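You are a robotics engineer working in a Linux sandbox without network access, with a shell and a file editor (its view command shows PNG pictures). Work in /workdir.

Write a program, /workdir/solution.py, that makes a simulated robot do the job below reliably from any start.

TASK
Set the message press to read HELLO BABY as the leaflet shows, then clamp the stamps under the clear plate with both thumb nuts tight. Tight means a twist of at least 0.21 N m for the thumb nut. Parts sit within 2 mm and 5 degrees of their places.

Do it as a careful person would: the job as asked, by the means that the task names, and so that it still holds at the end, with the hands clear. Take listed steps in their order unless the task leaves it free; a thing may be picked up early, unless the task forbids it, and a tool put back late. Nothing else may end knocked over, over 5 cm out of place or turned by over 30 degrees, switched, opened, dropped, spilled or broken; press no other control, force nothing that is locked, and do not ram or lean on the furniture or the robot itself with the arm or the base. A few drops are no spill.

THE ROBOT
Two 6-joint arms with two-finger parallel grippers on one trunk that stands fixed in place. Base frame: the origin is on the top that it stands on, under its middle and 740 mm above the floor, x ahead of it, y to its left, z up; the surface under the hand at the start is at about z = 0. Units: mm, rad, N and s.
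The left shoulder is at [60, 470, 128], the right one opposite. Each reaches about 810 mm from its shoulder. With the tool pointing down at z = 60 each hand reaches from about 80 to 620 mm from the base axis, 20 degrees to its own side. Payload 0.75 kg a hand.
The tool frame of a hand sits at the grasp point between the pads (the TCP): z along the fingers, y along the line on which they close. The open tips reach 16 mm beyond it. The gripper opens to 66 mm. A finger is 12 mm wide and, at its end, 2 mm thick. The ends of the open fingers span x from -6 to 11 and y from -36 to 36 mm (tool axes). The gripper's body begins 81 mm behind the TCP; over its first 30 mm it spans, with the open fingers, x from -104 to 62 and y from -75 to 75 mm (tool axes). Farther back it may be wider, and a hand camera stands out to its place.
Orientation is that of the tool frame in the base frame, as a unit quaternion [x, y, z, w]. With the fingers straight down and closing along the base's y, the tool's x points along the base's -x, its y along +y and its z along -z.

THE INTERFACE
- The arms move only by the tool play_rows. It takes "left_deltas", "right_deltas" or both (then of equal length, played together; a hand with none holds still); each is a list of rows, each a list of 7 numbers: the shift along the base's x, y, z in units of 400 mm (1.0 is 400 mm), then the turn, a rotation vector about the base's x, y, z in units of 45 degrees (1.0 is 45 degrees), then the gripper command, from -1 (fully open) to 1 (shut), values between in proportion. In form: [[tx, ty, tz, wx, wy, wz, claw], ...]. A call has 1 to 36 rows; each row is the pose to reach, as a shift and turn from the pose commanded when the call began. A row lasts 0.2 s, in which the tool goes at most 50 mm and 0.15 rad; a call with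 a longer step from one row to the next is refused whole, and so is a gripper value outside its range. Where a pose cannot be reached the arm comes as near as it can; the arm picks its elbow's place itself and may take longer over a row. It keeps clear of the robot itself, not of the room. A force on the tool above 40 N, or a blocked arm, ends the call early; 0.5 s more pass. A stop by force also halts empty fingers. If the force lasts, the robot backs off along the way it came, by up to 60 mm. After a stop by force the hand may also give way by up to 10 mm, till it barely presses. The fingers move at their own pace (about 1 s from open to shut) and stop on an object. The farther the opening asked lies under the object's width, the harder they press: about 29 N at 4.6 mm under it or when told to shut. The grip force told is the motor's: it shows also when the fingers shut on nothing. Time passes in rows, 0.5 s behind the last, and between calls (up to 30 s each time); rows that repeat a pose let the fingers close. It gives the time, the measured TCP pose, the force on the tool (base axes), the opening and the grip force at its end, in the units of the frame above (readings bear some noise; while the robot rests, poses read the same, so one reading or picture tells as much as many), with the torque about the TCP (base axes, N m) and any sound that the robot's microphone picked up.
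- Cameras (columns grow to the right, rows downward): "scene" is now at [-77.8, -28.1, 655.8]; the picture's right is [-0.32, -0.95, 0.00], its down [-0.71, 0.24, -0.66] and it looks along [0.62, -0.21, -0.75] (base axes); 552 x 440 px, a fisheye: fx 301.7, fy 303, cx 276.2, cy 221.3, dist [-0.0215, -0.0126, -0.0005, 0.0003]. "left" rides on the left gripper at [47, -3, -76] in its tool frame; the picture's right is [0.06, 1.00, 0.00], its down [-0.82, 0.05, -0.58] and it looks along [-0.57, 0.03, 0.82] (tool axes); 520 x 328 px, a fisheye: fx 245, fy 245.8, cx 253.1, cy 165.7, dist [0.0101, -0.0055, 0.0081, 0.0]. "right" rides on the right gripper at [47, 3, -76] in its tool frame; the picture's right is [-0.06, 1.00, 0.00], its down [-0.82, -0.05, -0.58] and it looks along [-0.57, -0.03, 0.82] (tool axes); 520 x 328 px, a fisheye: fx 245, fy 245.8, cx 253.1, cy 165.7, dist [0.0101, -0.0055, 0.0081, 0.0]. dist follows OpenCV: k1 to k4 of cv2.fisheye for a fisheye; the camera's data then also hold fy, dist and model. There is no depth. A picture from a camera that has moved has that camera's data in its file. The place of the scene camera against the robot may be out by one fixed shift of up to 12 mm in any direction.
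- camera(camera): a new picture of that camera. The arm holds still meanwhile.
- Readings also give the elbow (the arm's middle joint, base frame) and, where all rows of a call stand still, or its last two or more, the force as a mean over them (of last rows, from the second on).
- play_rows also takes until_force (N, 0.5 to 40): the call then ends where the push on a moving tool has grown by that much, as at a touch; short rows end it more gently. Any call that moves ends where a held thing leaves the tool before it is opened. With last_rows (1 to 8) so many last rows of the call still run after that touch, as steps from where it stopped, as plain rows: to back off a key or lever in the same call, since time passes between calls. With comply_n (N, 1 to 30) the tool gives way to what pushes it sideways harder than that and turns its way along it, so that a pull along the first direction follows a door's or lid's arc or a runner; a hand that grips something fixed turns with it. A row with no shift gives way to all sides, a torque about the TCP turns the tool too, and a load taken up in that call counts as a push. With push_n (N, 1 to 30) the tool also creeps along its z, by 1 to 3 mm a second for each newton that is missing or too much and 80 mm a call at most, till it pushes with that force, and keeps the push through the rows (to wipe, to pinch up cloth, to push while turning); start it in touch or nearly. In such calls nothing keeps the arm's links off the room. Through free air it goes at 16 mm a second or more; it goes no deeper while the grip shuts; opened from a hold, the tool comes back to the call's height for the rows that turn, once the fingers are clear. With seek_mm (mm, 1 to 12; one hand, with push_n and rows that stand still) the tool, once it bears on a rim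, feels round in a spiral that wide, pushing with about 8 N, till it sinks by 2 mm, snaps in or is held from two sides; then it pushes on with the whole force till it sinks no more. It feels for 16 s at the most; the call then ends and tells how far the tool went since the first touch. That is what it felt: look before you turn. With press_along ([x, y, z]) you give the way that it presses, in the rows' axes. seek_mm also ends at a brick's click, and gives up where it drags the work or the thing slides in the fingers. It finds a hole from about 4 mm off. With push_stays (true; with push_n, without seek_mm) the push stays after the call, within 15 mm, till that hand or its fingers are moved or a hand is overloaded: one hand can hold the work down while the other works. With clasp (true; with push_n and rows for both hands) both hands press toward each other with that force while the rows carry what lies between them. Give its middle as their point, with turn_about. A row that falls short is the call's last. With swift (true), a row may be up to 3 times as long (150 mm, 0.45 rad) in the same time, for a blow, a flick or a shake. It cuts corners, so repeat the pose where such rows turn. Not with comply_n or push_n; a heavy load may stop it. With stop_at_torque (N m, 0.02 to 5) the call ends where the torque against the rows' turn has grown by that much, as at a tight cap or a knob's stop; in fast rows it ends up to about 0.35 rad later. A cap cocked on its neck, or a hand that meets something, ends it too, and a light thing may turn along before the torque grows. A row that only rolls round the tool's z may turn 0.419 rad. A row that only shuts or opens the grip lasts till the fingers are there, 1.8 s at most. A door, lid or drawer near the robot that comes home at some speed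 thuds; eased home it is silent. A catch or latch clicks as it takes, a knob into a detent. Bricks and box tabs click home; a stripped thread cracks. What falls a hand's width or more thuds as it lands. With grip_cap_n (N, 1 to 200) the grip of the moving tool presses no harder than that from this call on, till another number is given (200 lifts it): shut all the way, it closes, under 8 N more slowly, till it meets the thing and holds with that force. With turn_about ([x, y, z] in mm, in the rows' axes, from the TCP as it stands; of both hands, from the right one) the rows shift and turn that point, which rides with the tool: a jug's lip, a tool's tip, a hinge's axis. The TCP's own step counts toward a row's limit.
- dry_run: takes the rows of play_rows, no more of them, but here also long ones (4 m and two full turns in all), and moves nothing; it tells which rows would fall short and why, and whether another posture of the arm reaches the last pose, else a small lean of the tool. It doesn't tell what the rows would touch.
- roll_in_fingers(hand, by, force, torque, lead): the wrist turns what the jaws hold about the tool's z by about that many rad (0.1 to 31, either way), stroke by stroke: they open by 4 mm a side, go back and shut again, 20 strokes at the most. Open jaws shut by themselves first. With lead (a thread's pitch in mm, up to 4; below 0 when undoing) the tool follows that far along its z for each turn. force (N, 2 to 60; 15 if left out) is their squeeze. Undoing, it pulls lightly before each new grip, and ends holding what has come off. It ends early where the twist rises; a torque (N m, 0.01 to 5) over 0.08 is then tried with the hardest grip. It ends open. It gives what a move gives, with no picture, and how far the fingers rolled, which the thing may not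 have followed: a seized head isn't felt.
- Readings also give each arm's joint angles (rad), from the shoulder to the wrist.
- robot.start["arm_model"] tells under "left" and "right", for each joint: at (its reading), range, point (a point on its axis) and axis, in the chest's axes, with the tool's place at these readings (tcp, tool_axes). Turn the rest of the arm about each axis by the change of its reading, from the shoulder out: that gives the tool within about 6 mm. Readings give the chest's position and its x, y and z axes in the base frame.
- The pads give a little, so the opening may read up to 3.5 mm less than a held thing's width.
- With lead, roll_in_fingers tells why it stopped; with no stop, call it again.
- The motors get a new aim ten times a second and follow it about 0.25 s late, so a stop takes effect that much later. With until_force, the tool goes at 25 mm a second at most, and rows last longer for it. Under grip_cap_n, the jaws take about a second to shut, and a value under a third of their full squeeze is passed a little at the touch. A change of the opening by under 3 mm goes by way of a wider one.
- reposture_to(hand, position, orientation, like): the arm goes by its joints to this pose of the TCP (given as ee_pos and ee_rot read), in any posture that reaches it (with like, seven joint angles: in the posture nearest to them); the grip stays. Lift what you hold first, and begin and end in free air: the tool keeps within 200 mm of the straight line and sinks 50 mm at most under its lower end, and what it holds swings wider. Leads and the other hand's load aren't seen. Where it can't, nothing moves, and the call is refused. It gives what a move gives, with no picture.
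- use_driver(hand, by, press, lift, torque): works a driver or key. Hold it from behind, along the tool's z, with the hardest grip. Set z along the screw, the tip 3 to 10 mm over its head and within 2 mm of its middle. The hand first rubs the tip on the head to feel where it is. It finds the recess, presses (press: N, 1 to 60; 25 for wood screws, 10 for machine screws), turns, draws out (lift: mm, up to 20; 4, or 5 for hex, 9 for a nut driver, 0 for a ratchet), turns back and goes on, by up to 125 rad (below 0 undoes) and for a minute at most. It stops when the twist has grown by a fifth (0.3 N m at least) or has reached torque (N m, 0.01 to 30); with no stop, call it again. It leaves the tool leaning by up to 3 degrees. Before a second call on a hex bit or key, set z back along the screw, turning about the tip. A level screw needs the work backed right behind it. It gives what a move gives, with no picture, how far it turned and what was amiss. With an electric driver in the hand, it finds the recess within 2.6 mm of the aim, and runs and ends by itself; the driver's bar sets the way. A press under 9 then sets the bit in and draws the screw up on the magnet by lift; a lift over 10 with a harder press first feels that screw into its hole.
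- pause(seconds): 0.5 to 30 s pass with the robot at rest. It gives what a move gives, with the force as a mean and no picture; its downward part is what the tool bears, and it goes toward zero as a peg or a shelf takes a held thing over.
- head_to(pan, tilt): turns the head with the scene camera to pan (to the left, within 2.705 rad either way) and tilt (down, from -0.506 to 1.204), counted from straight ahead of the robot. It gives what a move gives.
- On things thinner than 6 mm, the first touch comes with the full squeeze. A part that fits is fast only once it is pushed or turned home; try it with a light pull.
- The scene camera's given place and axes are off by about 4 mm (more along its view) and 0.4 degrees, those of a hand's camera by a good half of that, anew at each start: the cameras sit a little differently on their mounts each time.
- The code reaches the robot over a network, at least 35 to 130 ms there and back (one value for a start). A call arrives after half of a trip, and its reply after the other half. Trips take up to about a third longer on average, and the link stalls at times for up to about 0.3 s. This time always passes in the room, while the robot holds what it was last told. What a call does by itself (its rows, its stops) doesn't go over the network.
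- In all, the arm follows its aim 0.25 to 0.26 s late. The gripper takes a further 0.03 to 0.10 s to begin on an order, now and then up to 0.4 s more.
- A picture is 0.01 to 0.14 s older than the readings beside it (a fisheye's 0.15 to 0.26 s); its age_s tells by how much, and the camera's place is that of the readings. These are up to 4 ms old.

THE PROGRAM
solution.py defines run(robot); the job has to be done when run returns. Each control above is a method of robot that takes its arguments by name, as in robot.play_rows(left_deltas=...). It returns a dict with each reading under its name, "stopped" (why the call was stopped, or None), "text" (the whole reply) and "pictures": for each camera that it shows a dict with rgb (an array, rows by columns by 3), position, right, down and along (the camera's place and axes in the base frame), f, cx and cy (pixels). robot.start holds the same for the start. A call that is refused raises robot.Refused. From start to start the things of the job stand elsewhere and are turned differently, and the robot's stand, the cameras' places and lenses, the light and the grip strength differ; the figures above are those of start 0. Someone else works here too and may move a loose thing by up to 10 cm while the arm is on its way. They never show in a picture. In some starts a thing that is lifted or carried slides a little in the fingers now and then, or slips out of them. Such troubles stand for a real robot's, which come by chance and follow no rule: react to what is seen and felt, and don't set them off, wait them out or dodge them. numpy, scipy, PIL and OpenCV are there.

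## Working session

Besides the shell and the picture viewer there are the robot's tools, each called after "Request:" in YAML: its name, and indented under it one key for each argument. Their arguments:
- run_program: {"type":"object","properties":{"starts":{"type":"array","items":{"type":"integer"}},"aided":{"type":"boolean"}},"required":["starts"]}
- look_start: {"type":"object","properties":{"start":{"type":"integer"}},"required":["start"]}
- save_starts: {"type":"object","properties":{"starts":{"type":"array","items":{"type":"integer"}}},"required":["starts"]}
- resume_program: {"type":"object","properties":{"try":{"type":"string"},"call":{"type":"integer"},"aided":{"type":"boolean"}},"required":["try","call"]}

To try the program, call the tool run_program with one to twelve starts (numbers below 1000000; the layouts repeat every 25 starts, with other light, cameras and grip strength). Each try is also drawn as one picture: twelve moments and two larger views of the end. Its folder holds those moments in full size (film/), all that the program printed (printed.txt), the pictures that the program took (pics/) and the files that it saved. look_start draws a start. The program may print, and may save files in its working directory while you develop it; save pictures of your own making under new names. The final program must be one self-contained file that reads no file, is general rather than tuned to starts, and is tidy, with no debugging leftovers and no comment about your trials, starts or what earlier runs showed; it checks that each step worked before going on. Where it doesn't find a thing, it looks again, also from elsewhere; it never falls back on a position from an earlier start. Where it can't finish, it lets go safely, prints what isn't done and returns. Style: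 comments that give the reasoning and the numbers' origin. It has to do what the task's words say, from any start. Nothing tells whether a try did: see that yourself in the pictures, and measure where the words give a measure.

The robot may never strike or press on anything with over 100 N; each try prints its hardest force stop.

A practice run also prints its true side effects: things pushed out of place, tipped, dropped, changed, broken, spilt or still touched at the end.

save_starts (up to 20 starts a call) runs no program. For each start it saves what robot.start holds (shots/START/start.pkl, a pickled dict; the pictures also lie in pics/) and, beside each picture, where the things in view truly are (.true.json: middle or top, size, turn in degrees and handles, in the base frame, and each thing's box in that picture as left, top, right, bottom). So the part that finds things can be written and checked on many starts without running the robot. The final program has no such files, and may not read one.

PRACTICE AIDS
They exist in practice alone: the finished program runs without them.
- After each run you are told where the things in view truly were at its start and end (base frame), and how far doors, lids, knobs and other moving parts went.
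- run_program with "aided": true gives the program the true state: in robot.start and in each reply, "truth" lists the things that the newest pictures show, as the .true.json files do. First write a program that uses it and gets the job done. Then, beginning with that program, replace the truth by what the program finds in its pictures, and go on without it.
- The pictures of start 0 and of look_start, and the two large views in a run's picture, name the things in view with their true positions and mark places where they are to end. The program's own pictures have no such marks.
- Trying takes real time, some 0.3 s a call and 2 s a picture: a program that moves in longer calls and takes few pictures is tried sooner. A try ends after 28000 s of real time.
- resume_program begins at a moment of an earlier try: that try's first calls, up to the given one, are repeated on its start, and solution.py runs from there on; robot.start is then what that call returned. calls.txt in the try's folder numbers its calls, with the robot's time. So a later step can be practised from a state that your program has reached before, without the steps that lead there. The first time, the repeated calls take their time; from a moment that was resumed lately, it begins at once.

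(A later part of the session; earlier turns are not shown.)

```bash
cd /workdir; cat src/d_kin.py src/e_arm.py src/f_survey.py
```

```text
# ------------------------------------------------------------------ an arm's geometry

JOINTS = [0, 1, 3, 4, 5, 6]     # the readings list seven joints, of which the third is fixed


class Linkage:
    """Waist, shoulder, elbow and a roll-pitch-roll wrist, with the sizes of the robot's arm model."""

    def __init__(self, model, chest):
        points = np.array(model["point"])[JOINTS] + chest
        self.limits = np.array(model["range"])[JOINTS]
        self.hand = float(np.sign(model["axis"][0][2]))
        self.shoulder = points[1]
        reach = points[2] - points[1]
        self.upper = np.linalg.norm(reach)
        self.crank = math.atan2((reach @ rot((0, 0, self.hand * model["at"][0])))[0], reach[2]) - model["at"][1]
        self.fore = np.linalg.norm(points[4] - points[2])
        self.tool = np.linalg.norm(np.array(model["tcp"]) + chest - points[4])

    def frames(self, q):
        """The frames behind the waist, shoulder, elbow, forearm roll and wrist, and the tool's."""
        s = self.hand
        steps = (pose(self.shoulder, rot((0, 0, s * q[0]))), pose(axes=rot((0, q[1], 0))),
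                 pose(self.upper * np.array([math.sin(self.crank), 0, math.cos(self.crank)]), rot((0, q[2], 0))),
                 flat(0, 0, self.fore, s * q[3]), pose(axes=rot((0, q[4], 0))), flat(0, 0, self.tool, s * q[5]))
        return list(itertools.accumulate(steps, np.matmul))

    def forward(self, q):
        return self.frames(q)[-1]

    def jacobian(self, q):
        frames = self.frames(q)
        axes = np.array([f[:3, 1] if i in (1, 2, 4) else self.hand * f[:3, 2] for i, f in enumerate(frames)])
        return np.c_[np.cross(axes, frames[-1][:3, 3] - np.array([f[:3, 3] for f in frames])), axes].T

    def backward(self, p):
        """Joint angles with the elbow up, or None beyond the arm's length."""
        x, y, z = p[:3, 3] - self.tool * p[:3, 2] - self.shoulder
        waist, out = math.atan2(y, x), math.hypot(x, y)
        length = math.hypot(out, z)
        cosine = (length ** 2 - self.upper ** 2 - self.fore ** 2) / (2 * self.upper * self.fore)
        if abs(cosine) >= 1:
            return None
        bend = math.acos(cosine)
        lift = math.atan2(out, z) - math.atan2(self.fore * math.sin(bend), self.upper + self.fore * cosine)
        wrist = (rot((0, 0, waist)) @ rot((0, lift + bend, 0))).T @ p[:3, :3]
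        return np.array([self.hand * waist, lift - self.crank, bend + self.crank,
                         self.hand * math.atan2(wrist[1, 2], wrist[0, 2]), math.acos(np.clip(wrist[2, 2], -1, 1)),
                         self.hand * math.atan2(wrist[2, 1], -wrist[2, 0])])

    def loads(self, q):
        """Measures of the weight's lever on the upper arm, the forearm and the hand."""
        frames = self.frames(q)
        lever = np.cross(frames[-1][:3, 2], UP)
        return np.array([math.sin(q[1] + self.crank), math.sin(q[1] + q[2]),
                         -self.hand * lever @ frames[3][:3, 2], -lever @ frames[4][:3, 1]])



# ------------------------------------------------------------------ moving a soft arm

FULL_OPENING = 66.0
ROW_MM, ROW_RAD = 42.0, 0.125       # a full step; the robot takes 50 mm and 0.15 rad a row
READING_ERROR = 1.3e-3              # the joints are read in steps of 1.5 mrad


class Arm:
    """One arm with its camera. Poses are where the tool truly is, as far as the camera has shown."""

    def __init__(self, robot, name):
        self.robot, self.name = robot, name
        self.link = Linkage(robot.start["arm_model"][name], np.array(robot.start["chest position"]))
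        self.reply = robot.start
        self.q = self.reading()
        # A joint moves only once its aim leads it by this much (rad); the first guess is refined on the way.
        self.friction = np.array([4.2, 10.0, 8.5, 3.0, 3.0, 4.0]) * 1e-3
        self.way = np.zeros(6)
        self.doubt = np.array([np.full(6, 0.005 ** 2), np.zeros(6), (0.2 * self.friction) ** 2])
        self.aim = self.aim_for(self.q, self.way)
        self.asked, self.touching = FULL_OPENING, False
        self.load, self.held = None, None       # what the fingers hold, and its pose in the tool's frame
        self.idle = [0.13]                      # twists read while the wrist rolled freely, in N m
        self.errors = np.zeros(10)
        self.base = np.eye(4)           # the robot's base frame on the scene camera's map
        self.mount = inverse(self.link.forward(self.q)) @ View(robot.start["pictures"][name]).pose

    def reading(self):
        return np.array(self.reply[self.name + "_joint angles"])[JOINTS]

    @property
    def opening(self):
        return self.reply[self.name + "_grip_width"]

    @property
    def pose(self):
        return self.pose_at(self.q)

    @property
    def held_up(self):
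        """How far the hand stays above where it was sent, in mm."""
        return self.pose_at(self.reading())[2, 3] - self.pose[2, 3]

    @property
    def rolled(self):
        return self.link.hand * self.q[5]

    @property
    def twist(self):
        """The torque against a clockwise roll, the wrist's own friction included."""
        return self.reply[self.name + "_moment"][2]

    @property
    def shoulder(self):
        return apply(self.base, self.link.shoulder)

    def bend(self, q):
        """True minus read joint angles: six offsets, and four gives that grow with the load."""
        (upper, fore, twist, hand), errors = self.link.loads(q), self.errors
        return errors[:6] + (0, errors[6] * upper + errors[7] * fore, errors[8] * (fore - 1), errors[9] * twist,
                             errors[9] * hand, 0)

    def pose_at(self, q):
        return self.base @ self.link.forward(q + self.bend(q))

    def takes(self, q, margin):
        """Whether q keeps a margin from the joints' limits, and from a straight elbow or wrist."""
        inside = np.all((q > self.link.limits[:, 0] + margin) & (q < self.link.limits[:, 1] - margin))
        return inside and q[2] - self.link.crank > 0.16 + 2 * margin and q[4] > 0.1 + 2 * margin and abs(q[3]) < 1.7

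    def joints_for(self, p, margin=0.06):
        """The readings that put the tool at p, or None."""
        q = self.link.backward(inverse(self.base) @ p)
        if q is None:
            return None
        q = q - self.bend(q)
        return q if self.takes(q, margin) else None

    def aim_for(self, q, way):
        """The command that holds the joints at q: against their sag, and against the friction of their last way."""
        upper, fore, twist, hand = self.link.loads(q)
        sag = np.array([0, 15 * upper + 7.5 * fore, 11 * fore, 8 * twist, 10 * hand, 0]) * 1e-3
        return self.link.forward(q - sag + self.friction * way)

    def straight(self, start, p):
        """Joint path along a straight line of the tool, or None."""
        first = self.pose_at(start)
        shift, turn = p[:3, 3] - first[:3, 3], rotvec(p[:3, :3] @ first[:3, :3].T)
        count = 1 + int(max(np.linalg.norm(shift) / 15, np.linalg.norm(turn) / 0.1))
        path = [start]
        for share in np.arange(1, count + 1) / count:
            q = self.joints_for(pose(first[:3, 3] + share * shift, rot(share * turn) @ first[:3, :3]), 0.02)
            if q is None or np.abs(q - path[-1]).max() > 0.6:
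                return None
            path.append(q)
        return path[1:]

    def go(self, *poses, **options):
        """Moves in straight lines through the poses."""
        path = [self.q]
        for p in poses:
            part = self.straight(path[-1], p)
            if part is None:
                raise Trouble(f"the {self.name} arm does not reach {np.round(p[:3, 3])}")
            path += part
        self.follow(path, **options)

    def follow(self, path, pace=1.0, **options):
        """Moves along a joint path, easing in and out so that the joints do not swing past its end."""
        frames = [self.link.forward(q) for q in path]
        steps = [to_twist(inverse(a) @ b) for a, b in zip(frames, frames[1:])]
        length = np.cumsum([0] + [1e-6 + max(np.linalg.norm(s[:3]) / ROW_MM, np.linalg.norm(s[3:]) / ROW_RAD)
                                  for s in steps])
        marks, step = [length[-1]], 0.06
        while marks[-1] > step:
            marks.append(marks[-1] - step)
            step = min(2.2 * step, pace, 0.3 + 0.5 * marks[-1])
        self.play([np.array([np.interp(mark, length, joint) for joint in np.transpose(path)]) for mark in marks[::-1]],
                  **options)

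    def roll(self, angle, step, **options):
        """Rolls the wrist alone to this angle, counted clockwise from above, by up to step a row."""
        goal = np.r_[self.q[:5], self.link.hand * angle]
        self.play(np.linspace(self.q, goal, 2 + int(abs(angle - self.rolled) / step))[1:], rest=2, **options)

    def rows(self, aims):
        return {self.name + "_deltas": [[*map(float, (a[:3, 3] - self.aim[:3, 3]) / 400),
                                         *map(float, rotvec(a[:3, :3] @ self.aim[:3, :3].T) / (45 * DEG)),
                                         1 - 2 * self.asked / FULL_OPENING] for a in aims]}

    def play(self, path, opening=None, touching=False, rest=1, **options):
        """Plays one row for each joint vector. With touching, the hand may be held back by what it meets."""
        self.asked = self.asked if opening is None else opening
        before, way_before, q, aims = self.q, self.way, self.q, [self.aim]
        for after in path:
            self.way = np.where(np.abs(after - q) > 2e-4, np.sign(after - q), self.way)
            q, last = after, aims[-1]
            step = to_twist(inverse(last) @ self.aim_for(q, self.way))
            most = 0.147 if np.abs(step[:5]).max() > 1e-6 else 0.415        # a pure roll may be faster
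            parts = 1 + int(max(np.linalg.norm(step[:3]) / 49, np.linalg.norm(step[3:]) / most))
            aims += [last @ from_twist(step * (i + 1) / parts) for i in range(parts)]
        aims = aims[1:] + aims[-1:] * rest
        for first in range(0, len(aims), 36):
            self.reply = self.robot.play_rows(**self.rows(aims[first:first + 36]), **options)
            self.aim = aims[first:first + 36][-1]
            if self.reply["stopped"] or "out of reach" in self.reply["text"]:
                self.lose_track()
                raise Trouble(f"the {self.name} arm was stopped: {self.reply['stopped'] or 'out of reach'}")
        self.touching = touching
        if touching:
            self.q = q
        else:
            self.settle(q, self.way - way_before, np.linalg.norm(q - before))

    def settle(self, planned, turned, travel):
        """A Kalman filter for each joint weighs plan against reading, and learns the friction from reversals."""
        place, both, friction = self.doubt
        place = place + 2 * turned * both + turned ** 2 * friction + 0.0004 ** 2 + (0.006 * min(travel, 1)) ** 2
        both = both + turned * friction
        surprise, total = self.reading() - planned, place + READING_ERROR ** 2
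        self.q = self.reading() + np.clip((place / total - 1) * surprise, -0.0025, 0.0025)
        self.friction = np.clip(self.friction - both / total * np.clip(surprise, -0.006, 0.006), 1e-3, 0.02)
        self.doubt = np.array([place - place ** 2 / total, both - place * both / total,
                               friction - both ** 2 / total + 0.0001 ** 2])
        self.aim = self.aim_for(self.q, self.way)

    def lose_track(self):
        """After a stop or one of the robot's own routines, the command lies near the readings."""
        self.q, self.way = self.reading(), np.zeros(6)
        self.aim = self.aim_for(self.q, self.way)
        self.doubt[:2] = ((0.02 ** 2,), (0,))

    def grip(self, opening, **options):
        """Moves only the fingers; such a row lasts till they are there."""
        self.asked = opening
        row = [0.0] * 6 + [1 - 2 * opening / FULL_OPENING]
        self.reply = self.robot.play_rows(**{self.name + "_deltas": [row, row]}, **options)

    def look(self):
        """A picture of the hand's camera, placed by the joints and with the fingers masked."""
        view = View(self.robot.camera(camera=self.name)["pictures"][self.name])
        view.pose = self.pose_at(self.reading() if self.touching else self.q) @ self.mount
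        self.mask_fingers(view, self.opening)
        return view

    def mask_fingers(self, view, opening):
        mask = np.zeros(view.grey.shape, np.uint8)
        for side in (1, -1):
            points = np.vstack([finger_slice(opening, side, back) for back in range(0, 60, 6)])
            outline = view.project(apply(inverse(self.mount), points))
            cv2.fillConvexPoly(mask, cv2.convexHull(outline.round().astype(np.int32)), 1)
        view.covered = view.covered | (cv2.dilate(mask, np.ones((7, 7), np.uint8)) > 0)


# ------------------------------------------------------------------ the table, from the scene camera

CELL = 2.0                                  # mm a cell of the map; the picture resolves about as much
MAP = np.stack(np.meshgrid(np.arange(-200, 760, CELL), np.arange(-660, 660, CELL), indexing="ij"), axis=-1)
SURE = 0.035                                # a patch this pink is most likely a stamp; fainter ones are mostly glare


def tints(rgb, table):
    """Lightness, teal, pink and blue against the table's colour, as log ratios: free of light and colour cast."""
    red, green, blue = np.moveaxis(np.log((rgb + 8) / (table + 8)), -1, 0)
    return (red + green + blue) / 3, green - red, red + blue - 2 * green, blue - red


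def matches(layer, parts, yaw):
    """The layer's weighted means over groups of rectangles (x0, x1, y0, y1), laid at each cell with this yaw."""
    reach = max(math.hypot(max(map(abs, r[:2])), max(map(abs, r[2:]))) for _, group in parts for r in group)
    steps = np.arange(-int(reach / CELL) - 1, int(reach / CELL) + 2) * CELL
    x, y = np.moveaxis(np.stack(np.meshgrid(steps, steps, indexing="ij"), axis=-1) @ rot((0, 0, yaw))[:2, :2], -1, 0)
    kernel = np.zeros(x.shape, np.float32)
    for weight, group in parts:
        inside = np.any([(x > x0) & (x < x1) & (y > y0) & (y < y1) for x0, x1, y0, y1 in group], axis=0)
        kernel += weight * inside / inside.sum()
    return cv2.filter2D(layer.astype(np.float32), -1, kernel, borderType=cv2.BORDER_CONSTANT)


def best_match(layer, parts, yaws, bonus=0.0):
    """The best score of a pattern, and its pose."""
    best = (-np.inf, None)
    for yaw in np.asarray(yaws) * DEG:
        scores = matches(layer, parts, yaw) + bonus
        cell = np.unravel_index(scores.argmax(), scores.shape)
        best = max(best, (scores[cell], flat(*MAP[cell], 0, yaw)), key=lambda found: found[0])
    return best


def mirrored(*rectangles):
    return [(*sorted((a * x0, a * x1)), *sorted((b * y0, b * y1)))
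            for x0, x1, y0, y1 in rectangles for a in (1, -1) for b in (1, -1)]


class Survey:
    """What one picture shows, read off maps of the table from straight above."""

    def __init__(self, view):
        self.view = view
        middle = (np.abs(MAP[..., 0] - 230) < 300) & (np.abs(MAP[..., 1]) < 450)
        pixels = self.pixels(0)
        self.table = np.median(view.sample(view.rgb, pixels)[middle & view.shows(pixels)], axis=0)

    def pixels(self, height):
        return self.view.pixels(np.dstack([MAP, np.full(MAP.shape[:2], float(height))]))

    def maps(self, height):
        pixels = self.pixels(height)
        shown = self.view.shows(pixels)
        return [layer * shown for layer in tints(self.view.sample(self.view.rgb, pixels), self.table)]

    def teal(self, height):
        light, teal, _, _ = self.maps(height)
        return np.clip((teal - 0.08) / 0.1, 0, 1) * (light > -0.7)

    def cover(self, boxes):
        """From here on, what these boxes hide in the picture is left out."""
        mask = np.zeros(self.view.grey.shape, np.uint8)
        shares = np.array(list(itertools.product((-1, 1), np.linspace(-1, 1, 5), np.linspace(-1, 1, 5))))
        for middle, half in boxes:
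            outline = self.view.pixels(apply(middle, shares * half))
            cv2.fillConvexPoly(mask, cv2.convexHull(outline.round().astype(np.int32)), 1)
        self.view.covered = self.view.covered | (mask > 0)

    def press(self):
        """The press, by the four teal brackets round its grey deck."""
        parts = ((1, mirrored((44, 55, 76, 112), (24, 55, 100, 112))),
                 (-1, mirrored((0, 41, 0, 97), (0, 60, 0, 70), (0, 18, 0, 118))))
        score, p = best_match(self.teal(20), parts, range(-45, 46, 3))
        if score < 0.25:
            return None
        guess = inverse(self.view.pose) @ p
        fit = self.view.fit(press_lines(inverse(guess)[:3, 3]), guess, spread((3, 3, 8), (1e-4, 1e-4, 0.03)), (2, 2, 2))
        return self.view.pose @ fit.pose

    def trays(self):
        """The trays are the large teal patches: 104 x 148 mm, less their pockets."""
        count, labels, stats, _ = cv2.connectedComponentsWithStats((self.teal(12) > 0.5).astype(np.uint8))
        found = []
        for label in range(1, count):
            if 7000 < stats[label, cv2.CC_STAT_AREA] * CELL ** 2 < 30000:
                middle, size, angle = cv2.minAreaRect(MAP[labels == label].astype(np.float32))
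                found.append(box(flat(*middle, 0, angle * DEG), (-size[0] / 2, -size[1] / 2, 0),
                                 (size[0] / 2, size[1] / 2, 12)))
        return found

    def leaflet(self):
        """The leaflet's lower edge: a step to lighter and bluer paper, 420 mm long, with print behind it."""
        light, _, _, blue = self.maps(0)
        # Dark places, as the parked hands, are no paper.
        usable = ndimage.minimum_filter(self.view.shows(self.pixels(0)) & (light > -0.8), 7, mode="constant")
        step = sum(np.clip((np.roll(layer, -3, axis=0) - np.roll(layer, 3, axis=0)) / 0.05, -1, 1) / 2
                   for layer in (light, blue))
        grain = np.clip(np.abs(light - cv2.GaussianBlur(light, (0, 0), 3)) / 0.04 - 0.3, 0, 1)
        printed = matches(grain * usable, ((1, [(30, 110, -170, 170)]), (-1, [(-40, -15, -170, 170)])), 0)
        parts = ((1, [(-4, 4, -210, 210)]), (-0.5, [(-4, 4, -294, -214), (-4, 4, 214, 294)]))
        score, p = best_match(step * usable, parts, np.arange(-30, 30.1, 1.5), np.minimum(printed, 0.4))
        return p if score > 0.95 else None

    def plate(self):
        """On the table the plate looks dark, with a teal knob in its middle."""
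        dark = np.clip((-self.maps(2)[0] - 0.2) / 0.3, 0, 1)
        knob = matches(self.teal(28), ((1, [(-9, 9, -9, 9)]),), 0)
        parts = ((1, mirrored((0, 38, 30, 98))), (-1, mirrored((42, 54, 0, 110), (0, 54, 102, 114))))
        score, p = best_match(dark, parts, range(0, 180, 4), 0.5 * knob)
        return p if score > 0.9 else None

    def small_things(self):
        """(strength, kind, pose) of each pink patch: a nut is vivid, a stamp faint but for its letter."""
        light, _, pink, _ = self.maps(17)
        pink = cv2.GaussianBlur(pink * (light > -0.9), (0, 0), 0.8)
        vivid = cv2.GaussianBlur(np.clip(pink, 0, 0.6), (0, 0), 3)
        faint = np.clip(pink, 0, 0.2)
        # Whatever is wider than 60 mm is light or floor, not a thing.
        faint -= cv2.morphologyEx(cv2.GaussianBlur(faint, (0, 0), 2), cv2.MORPH_OPEN, np.ones((30, 30), np.uint8))
        faint = cv2.GaussianBlur(faint, (0, 0), 3.5)
        found = []
        for kind, layer, least, width in (("nut", vivid, 0.33, 26), ("stamp", faint, 0.02, 22)):
            peaks = (layer == ndimage.maximum_filter(layer, 9)) & (layer > least)
            for strength, place in sorted(zip(layer[peaks], map(tuple, MAP[peaks])), reverse=True):
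                if all(apart(flat(*place), p) > width for _, _, p in found):
                    found.append((float(strength), kind, flat(*place)))
        return found
```

```bash
cd /workdir; cat src/g_routes.py src/h_calibrate.py src/i_find.py
```

```text
# ------------------------------------------------------------------ ways through the room

TABLE = box(np.eye(4), (-2000, -2000, -100), (2000, 2000, 0))


def robot_boxes(arms):
    return moved(arms[0].base, MAST) + [b for arm in arms for b in moved(arm.base, base_boxes(arm.link.shoulder))]


class Space:
    """What one arm has to keep clear of: the given boxes, the table, the mast and its own base."""

    def __init__(self, arm, boxes, load=None):
        self.arm, self.load = arm, np.zeros((0, 3)) if load is None else load
        self.mast = moved(arm.base, MAST)
        self.boxes = boxes + [TABLE]
        self.body = robot_boxes([arm])
        # Ways lead 14 mm above all low things: a load that slips has then not far to fall.
        tops = [middle[2, 3] + np.abs(middle[2, :3]) @ half for middle, half in boxes]
        self.ceiling = 14 + max([top for top in tops if top < 100], default=50)

    def points(self, p, opening):
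        return apply(p, np.vstack([hand_points(round(opening)), self.load]))

    def gaps(self, q, opening):
        """Clearance from the room, and from the robot itself, which counts the forearm (35 mm thick) too."""
        frames = self.arm.link.frames(q)
        forearm = apply(self.arm.base, np.linspace(frames[2][:3, 3], frames[3][:3, 3], 12))
        points = self.points(self.arm.pose_at(q), opening)
        return clearance(points, self.boxes), min(clearance(points, self.body), clearance(forearm, self.mast) - 35)

    def gap(self, q, opening):
        return min(self.gaps(q, opening))

    def aloft(self, q):
        """The way from q up over the low things; at the arm's full length it also draws in."""
        p = self.arm.pose_at(q)
        rise = self.ceiling - self.points(p, FULL_OPENING)[:, 2].min()
        if rise < 3:
            return []
        inward = unit((self.arm.shoulder - p[:3, 3]) * (1, 1, 0))
        for share in (0, 0.2, 0.5, 1):
            path = self.arm.straight(q, pose(rise * (UP + share * inward)) @ p)
            if path:
                return path
        return []

    def across(self, a, b):
        """Joint path along a straight line of the TCP, with the hand rolling evenly, or None."""
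        first, last = self.arm.pose_at(a), self.arm.pose_at(b)
        count = 2 + int(max(np.linalg.norm(last[:3, 3] - first[:3, 3]) / 20, np.abs(b - a).max() / 0.12))
        path = []
        for share in np.arange(1, count) / count:
            q, between = a + share * (b - a), first + share * (last - first)
            along = unit(between[:3, 2])
            side = unit(np.cross(along, (1, 0, 0)))
            found = self.arm.link.backward(inverse(self.arm.base) @ pose(
                between[:3, 3], np.array([np.cross(side, along), side, along]).T))
            if found is None:
                return None
            path.append(np.r_[(found - self.arm.bend(found))[:5], q[5]])
        return path + [b] if all(self.arm.takes(q, 0.02) for q in path) else None

    def swing(self, a, b):
        count = 2 + int(np.abs(b - a).max() / 0.06)
        return list(np.linspace(a, b, count)[1:])

    def drawn_in(self, q, radius, height):
        """The joints that hold the hand straight down, this far out in the direction that the arm has at q."""
        direction = self.arm.link.hand * q[0]
        place = self.arm.link.shoulder * (1, 1, 0) + (radius * math.cos(direction), radius * math.sin(direction), height)
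        return np.r_[self.arm.link.backward(pose(place) @ hand_down(direction))[:5], q[5]]

    def route(self, goal, opening):
        """The shortest of a few ways to the joints goal that keeps 12 mm clear, or else the clearest."""
        start = self.arm.q
        up, down = self.aloft(start), self.aloft(goal)
        a, b = ([start] + up)[-1], ([goal] + down)[-1]
        wanted = min(12, self.gap(a, opening) - 1, self.gap(b, opening) - 1)
        stops = [[]] + [[self.drawn_in(q, radius, height) for q in ends] for radius, height in
                        ((400, 150), (320, 150), (400, 280), (280, 250))
                        for ends in ([a], [b], [np.r_[a[:5], b[5]]], [np.r_[b[:5], a[5]]], [a, b])]
        best = (-np.inf, None)
        for between, join in itertools.product(stops, (self.across, self.swing)):
            parts = [join(*ends) for ends in itertools.pairwise([a, *between, b])]
            if None in parts:
                continue
            middle = list(itertools.chain(*parts))
            best = max(best, (min(self.gap(q, opening) for q in middle), middle), key=lambda way: way[0])
            if best[0] >= wanted:
                break
        if best[0] < min(wanted, 2):
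            raise Trouble(f"no clear way for the {self.arm.name} arm")
        return [start] + up + best[1] + ([goal] + down)[-2::-1]

    def travel(self, p, opening=None, pace=1.0):
        goal = self.arm.joints_for(p, 0.02)
        if goal is None:
            raise Trouble(f"the {self.arm.name} arm does not reach {np.round(p[:3, 3])}")
        width = self.arm.opening if opening is None else max(opening, self.arm.opening)
        self.arm.follow(self.route(goal, width), pace, opening=opening)

    def viewpoint(self, target, depth, yaws=range(0, 360, 45), leans=(0, 20, 35, -20)):
        """The handiest pose that has the target this far ahead of the open fingers, or None."""
        outward = unit((target - self.arm.shoulder) * (1, 1, 0))
        best = (np.inf, None)
        for yaw, lean in itertools.product(yaws, leans):
            p = pose(target, rot(np.cross(outward, UP) * lean * DEG)) @ hand_down(yaw * DEG) @ pose((10, 0, -depth))
            q = self.arm.joints_for(p, 0.1)
            if q is None:
                continue
            cost = leans.index(lean) * 2 + np.abs(q - self.arm.q).max()
            if cost < best[0] and self.gap(q, FULL_OPENING) > 20:
                best = (cost, p)
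        return best[1]


# ------------------------------------------------------------------ learning where an arm truly is

def seat_camera(arm):
    """The camera sits a few mm off its given place; the fingers in its first picture tell by how much."""
    view = View(arm.robot.start["pictures"][arm.name])
    fit = view.fit(finger_lines(arm.opening), inverse(arm.mount), spread(2.5, 0.004), (12, 8, 4, 2, 2))
    arm.mount = inverse(fit.pose)


def bracket_search(view, guess, doubt, seed):
    """Random search, with this covariance, for the pose that puts the press's four brackets on teal."""
    teal = np.log((view.rgb[..., 1] + 8) / (view.rgb[..., 0] + 8))
    teal = np.clip((teal - np.percentile(teal[~view.covered], 35)) / 0.1 - 1, 0, 1) * (view.grey > 45) * ~view.covered
    on = [(50, y, 18) for y in (80, 88, 96, 106)] + [(x, 106, 18) for x in (27, 34, 42)]
    off = [(36, 84, 20), (28, 92, 20), (50, 60, 18), (8, 106, 18), (68, 90, 8), (68, 115, 8), (40, 126, 8)]
    points = np.vstack([np.array(on + off) * (a, b, 1) for a in (1, -1) for b in (1, -1)])
    weights = np.tile([1] * len(on) + [-1] * len(off), 4)
    random, best, root = np.random.default_rng(seed), np.zeros(6), np.linalg.cholesky(doubt)
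    for narrowing, blur in ((1.2, 4), (0.7, 3), (0.4, 2.5), (0.25, 2), (0.15, 1.5), (0.1, 1.5)):
        draws = best + random.standard_normal((3000, 6)) * narrowing
        draws[0] = best
        errors = draws @ root.T
        pixels = view.project(apply(guess, points + np.cross(errors[:, None, 3:], points) + errors[:, None, :3]))
        found = view.sample(cv2.GaussianBlur(teal.astype(np.float32), (0, 0), blur), pixels) * view.shows(pixels)
        best = draws[np.argmax(found @ weights - 0.15 * (draws ** 2).sum(axis=1))]
    return guess @ from_twist(root @ best)


class Calibration:
    """Least squares for an arm's joint errors and for its base's place on the map, from fits of the press."""

    # The wrist's offsets make up most of the 2 to 6 degrees that the tool may be off; the gives come from its weight.
    USUAL = np.array([0, 0, 0, 0, 0, 0, 0.004, -0.003, -0.015, -0.003, 0, 0, 0])
    WIDTHS = np.array([0.018, 0.015, 0.015, 0.06, 0.04, 0.06, 0.005, 0.005, 0.005, 0.005, 7, 7, 0.01])
    SCATTER = np.linalg.inv(spread(0.7, 0.004))     # what the joints' steps and friction add to each fit's error

    def __init__(self, arm, press):
        self.arm, self.press, self.sightings = arm, press, []
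        self.values, self.doubt = self.USUAL, np.eye(13)
        self.set(self.values)

    def set(self, values):
        self.arm.errors = values[:10]
        self.arm.base = self.press @ flat(values[10], values[11], 0, values[12]) @ inverse(self.press)

    def miss(self, values, q, seen):
        """How far the press, as seen from the camera at q, lies from where these values would have it."""
        self.set(values)
        return to_twist(inverse(self.arm.pose_at(q) @ self.arm.mount @ seen) @ self.press)

    def misses(self, values):
        parts = [(values - self.USUAL) / self.WIDTHS]
        for q, fit in self.sightings:
            scatter = 4 * np.linalg.inv(fit.information + 1e-6 * np.eye(6)) + self.SCATTER
            miss = np.linalg.solve(np.linalg.cholesky(scatter), self.miss(values, q, fit.pose))
            parts.append(miss / (1 + miss @ miss / 40) ** 0.25)
        return np.concatenate(parts)

    def slopes(self, function):
        steps = np.array([function(self.values + 0.01 * step) for step in np.diag(self.WIDTHS)])
        return (steps - function(self.values)).T / 0.01

    def add(self, view):
        """Finds the press in a picture, as far off as the values are still in doubt, and learns from it."""
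        guess = inverse(view.pose) @ self.press
        slopes = self.slopes(lambda values: self.miss(values, self.arm.q, guess))
        doubt = slopes @ self.doubt @ slopes.T + 6 * self.SCATTER
        for seed in range(4):
            start = bracket_search(view, guess, doubt, seed)
            fit = view.fit(press_lines(inverse(start)[:3, 3]), guess, np.linalg.inv(4 * doubt), (8, 4, 2, 2), start=start)
            note("calibrate", self.arm.name, seed, fit.quality, fit.count, to_twist(inverse(guess) @ fit.pose))  # DEV
            if fit.quality > 0.55 and fit.count > 80:
                self.sightings.append((self.arm.q, fit))
                break
        for _ in range(6):
            slopes = self.slopes(self.misses)
            self.doubt = np.linalg.inv(slopes.T @ slopes)
            self.values = self.values - self.doubt @ slopes.T @ self.misses(self.values) * self.WIDTHS
        self.set(self.values)


def calibrate(arm, press, boxes):
    """Looks at the press with the hand turned and leaning in several ways, till five pictures fit well."""
    calibration, side = Calibration(arm, press), math.copysign(1, arm.shoulder[1])
    for yaw, lean, depth in ((-80, 0, 135), (-170, 0, 110), (-110, 15, 100), (-40, 22, 100), (20, -10, 85),
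                             (-135, 15, 130), (60, 10, 110), (-90, 0, 150), (0, 20, 140)):
        space = Space(arm, boxes)
        p = space.viewpoint(apply(press, (0, 10 * side, DECK)), depth, [side * yaw], (lean, lean + 14, lean + 28))
        if p is not None and len(calibration.sightings) < 5:
            space.travel(p, FULL_OPENING)
            calibration.add(arm.look())
    note("errors", arm.errors * 1e3, arm.base[:2, 3], arm.friction * 1e3)  # DEV
    if len(calibration.sightings) < 3:
        raise Trouble(f"the {arm.name} hand's camera does not find the press")


# ------------------------------------------------------------------ things in a hand's picture (poses on the map)

GRAIN = 0.5         # mm a pixel of a straightened patch


def straightened(view, p, half):
    """The picture's part on the plane z = 0 of p, out to half either way; x runs down the rows."""
    steps = np.arange(-half, half + GRAIN / 2, GRAIN)
    pixels = view.pixels(apply(p, np.stack(np.meshgrid(steps, steps, [0.0], indexing="ij"), axis=-1)[:, :, 0]))
    return view.sample(view.rgb, pixels), view.shows(pixels)


def inked(view, p, half):
    """Ink is a narrow line that is darker, above all in green, than what lies on both sides of it."""
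    rgb, shown = straightened(view, p, half)
    red, green, blue = np.moveaxis(np.log(rgb + 8), -1, 0)
    dark = cv2.morphologyEx(green, cv2.MORPH_BLACKHAT, np.ones((9, 9), np.uint8))
    pink = cv2.GaussianBlur(red + blue - 2 * green, (0, 0), 1.5)
    return np.clip(dark, 0, 0.7) * np.clip((pink - np.median(pink[shown])) / 0.15 + 0.2, 0, 1) * shown if shown.any() else 0 * dark


@functools.cache
def letter_patch(letter, degrees):
    patch = np.zeros((8 * 49, 8 * 49), np.uint8)
    for stroke in strokes(letter):
        points = (stroke @ rot((0, 0, degrees * DEG)).T)[:, 1::-1] / GRAIN * 8 + 195.5
        cv2.polylines(patch, [points.round().astype(np.int32)], False, 255, 27)
    return cv2.GaussianBlur(cv2.resize(patch, (49, 49), interpolation=cv2.INTER_AREA).astype(np.float32), (0, 0), 1)


def best_letter(view, face, reach, turns):
    """(likeness, letter, pose of the face) of the letter that is most like the ink within reach of face."""
    ink, best = inked(view, face, 12 + reach), (0.0, None, face)
    # A faint noise floor keeps blank patches from matching by chance.
    ink = (ink + 0.02 * (np.indices(ink.shape).sum(axis=0) % 2)).astype(np.float32)
    steps = np.arange(-reach, reach + GRAIN / 2, GRAIN)
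    for letter, degrees in itertools.product(LETTERS, turns):
        scores = cv2.matchTemplate(ink, letter_patch(letter, degrees), cv2.TM_CCOEFF_NORMED)
        row, col = np.unravel_index(scores.argmax(), scores.shape)
        if scores[row, col] > best[0]:
            best = (float(scores[row, col]), letter, face @ flat(steps[row], steps[col], 0, degrees * DEG))
    return best


def fit_stamp(view, guess, letter, prior, reaches=(6, 2, 2)):
    """Fits a stamp, with the prior's axes in the middle of its head. Gives its pose and the fit's quality."""
    middle = HEAD[0]
    samples = placed(inverse(middle), stamp_lines(letter, tilt_of(guess) > 0.6))
    fit = view.fit(samples, inverse(view.pose) @ guess @ middle, prior, reaches, moved(inverse(middle), [HEAD, FOOT]))
    return view.pose @ fit.pose @ inverse(middle), fit.quality


def fit_askew(view, guess, letter, tight, loose):
    """Fits a stamp with a tight prior on its lean, and with a loose one, which has to do clearly better.

    Seen from straight above, the faint lower edges fold onto the strong upper ones; that proves nothing.
    """
    plain, askew = fit_stamp(view, guess, letter, tight), fit_stamp(view, guess, letter, loose, (8, 4, 2, 2))
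    leans = np.linalg.norm(rotvec(inverse(plain[0]) @ askew[0])) > 6 * DEG
    return askew if leans and askew[1] > plain[1] + 0.06 and face_shown(view, askew[0]) < math.cos(14 * DEG) else plain


def face_shown(view, p):
    """The cosine of the angle under which the camera sees a stamp's face."""
    return float(unit(view.pose[:3, 3] - apply(p, (0, 0, FACE))) @ p[:3, 2])


def read_face(view, p):
    """(likeness, letter, pose) from the face of a stamp whose head has been fitted either way round."""
    likeness, letter, face = best_letter(view, p @ pose((0, 0, FACE)), 1.5, (0, 180))
    return likeness, letter, p if face[:3, 0] @ p[:3, 0] > 0 else p @ flat(0, 0, 0, math.pi)


def find_upright(view, place, reach):
    """(pose, letter) of a stamp that shows its letter within reach of place, or None."""
    likeness, letter, face = best_letter(view, flat(*place[:2], place[2] + FACE), reach, range(0, 360, 8))
    if likeness < 0.5:
        return None
    p = face @ pose((0, 0, -FACE))
    for _ in range(2):
        # It may stand askew on the edge of something.
        p, quality = fit_askew(view, p, letter, *(spread((3, 3, 4), (lean, lean, 0.1)) for lean in (0.015, 0.2)))
        before = letter
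        likeness, letter, p = read_face(view, p)
        note("  upright", before, letter, likeness, quality, tilt_of(p) / DEG)  # DEV
        if letter == before and likeness > 0.7 and quality > 0.45:
            return p, letter
    return None


def pink_middle(view, place, reach, least):
    """The middle of the patch nearest to place that is pinker than its surroundings by least, or None."""
    half = reach + 30
    rgb, shown = straightened(view, pose(place), half)
    red, green, blue = np.moveaxis(np.log(cv2.GaussianBlur(rgb, (0, 0), 2) + 8), -1, 0)
    pink = red + blue - 2 * green
    if not shown.any():
        return None
    pink = np.clip(pink - np.median(pink[shown & (pink > np.percentile(pink[shown], 40))]), 0, 2 * least) * shown
    pink = cv2.GaussianBlur(pink, (0, 0), 7 / GRAIN)
    offsets = np.moveaxis(np.indices(pink.shape), 0, -1) * GRAIN - half
    peaks = offsets[(pink == ndimage.maximum_filter(pink, 21)) & (pink > 0.6 * least)]
    peaks = [peak for peak in peaks if np.hypot(*peak) < reach]
    return place + (*min(peaks, key=np.linalg.norm), 0) if peaks else None


def resting(p, body, floor):
    """The pose, raised or lowered till the body's lowest corner is on the floor."""
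    return raised(p, floor - corners(moved(p, body))[:, 2].min())


def find_tipped(view, place, reach):
    """(pose, letter or None) of a stamp that lies on a side or on its face near place, or None."""
    middle = pink_middle(view, place + 18 * UP, reach, 0.04)
    if middle is None:
        return None
    found = []
    for tip, yaws in (((90, 0, 0), 360), ((0, 90, 0), 360), ((180, 0, 0), 180)):
        for yaw in range(0, yaws, 15):
            p = flat(*middle[:2], 0, yaw * DEG) @ pose(axes=rot(np.array(tip) * DEG)) @ pose((0, 0, -12))
            p = resting(p, [HEAD, FOOT], place[2])
            prior = spread(4, np.where(np.abs(p[2, :3]) > 0.5, 0.12, 0.015))
            p, quality = fit_stamp(view, p, None, prior, (7, 2))
            found.append((quality, p, prior))
    ranked = []
    for _, p, prior in sorted(found, key=lambda item: -item[0])[:8]:
        p, quality = fit_stamp(view, p, None, prior, (2, 2))
        likeness, letter, turned = read_face(view, p) if face_shown(view, p) > 0.25 else (0.4, None, p)
        # A face in view has to show a letter.
        ranked.append((quality + 0.4 * (likeness - 0.4), turned, letter if likeness > 0.7 else None))
    ranked.sort(key=lambda item: -item[0])
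    note("  tipped", [(round(s, 2), l, np.round(p[:3, 2], 1).tolist()) for s, p, l in ranked[:4]])  # DEV
    return ranked[0][1:] if ranked[0][0] > 0.45 else None


def fit_round(view, guess, model, prior, reaches=(6, 2, 2), start=None):
    """Fits a nut or the plate, whose outlines depend on where the camera is. Gives the pose and the quality."""
    guess, start = (None if p is None else inverse(view.pose) @ p for p in (guess, start))
    fit = view.fit(model(inverse(guess if start is None else start)[:3, 3]), guess, prior, reaches, start=start)
    return view.pose @ fit.pose, fit.quality


def find_nut(view, place, reach):
    middle = pink_middle(view, place + 12 * UP, reach, 0.3)
    if middle is None:
        return None
    p, quality = max((fit_round(view, flat(*middle[:2], place[2], yaw * DEG), nut_lines, spread(3, (0.015, 0.015, 0.15)),
                                (8, 4, 2, 2)) for yaw in (0, 15, 30)), key=lambda found: found[1])
    note("  nut", quality)  # DEV
    return p if quality > 0.55 else None


def find_plate(view, guess):
    p, quality = max((fit_round(view, guess, functools.partial(plate_lines, dark=dark),
                                spread((7, 7, 4), (0.015, 0.015, 0.05)), (18, 8, 4, 2, 2)) for dark in (True, False)),
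                     key=lambda found: found[1])
    note("  plate", quality)  # DEV
    return p if quality > 0.6 else None
```

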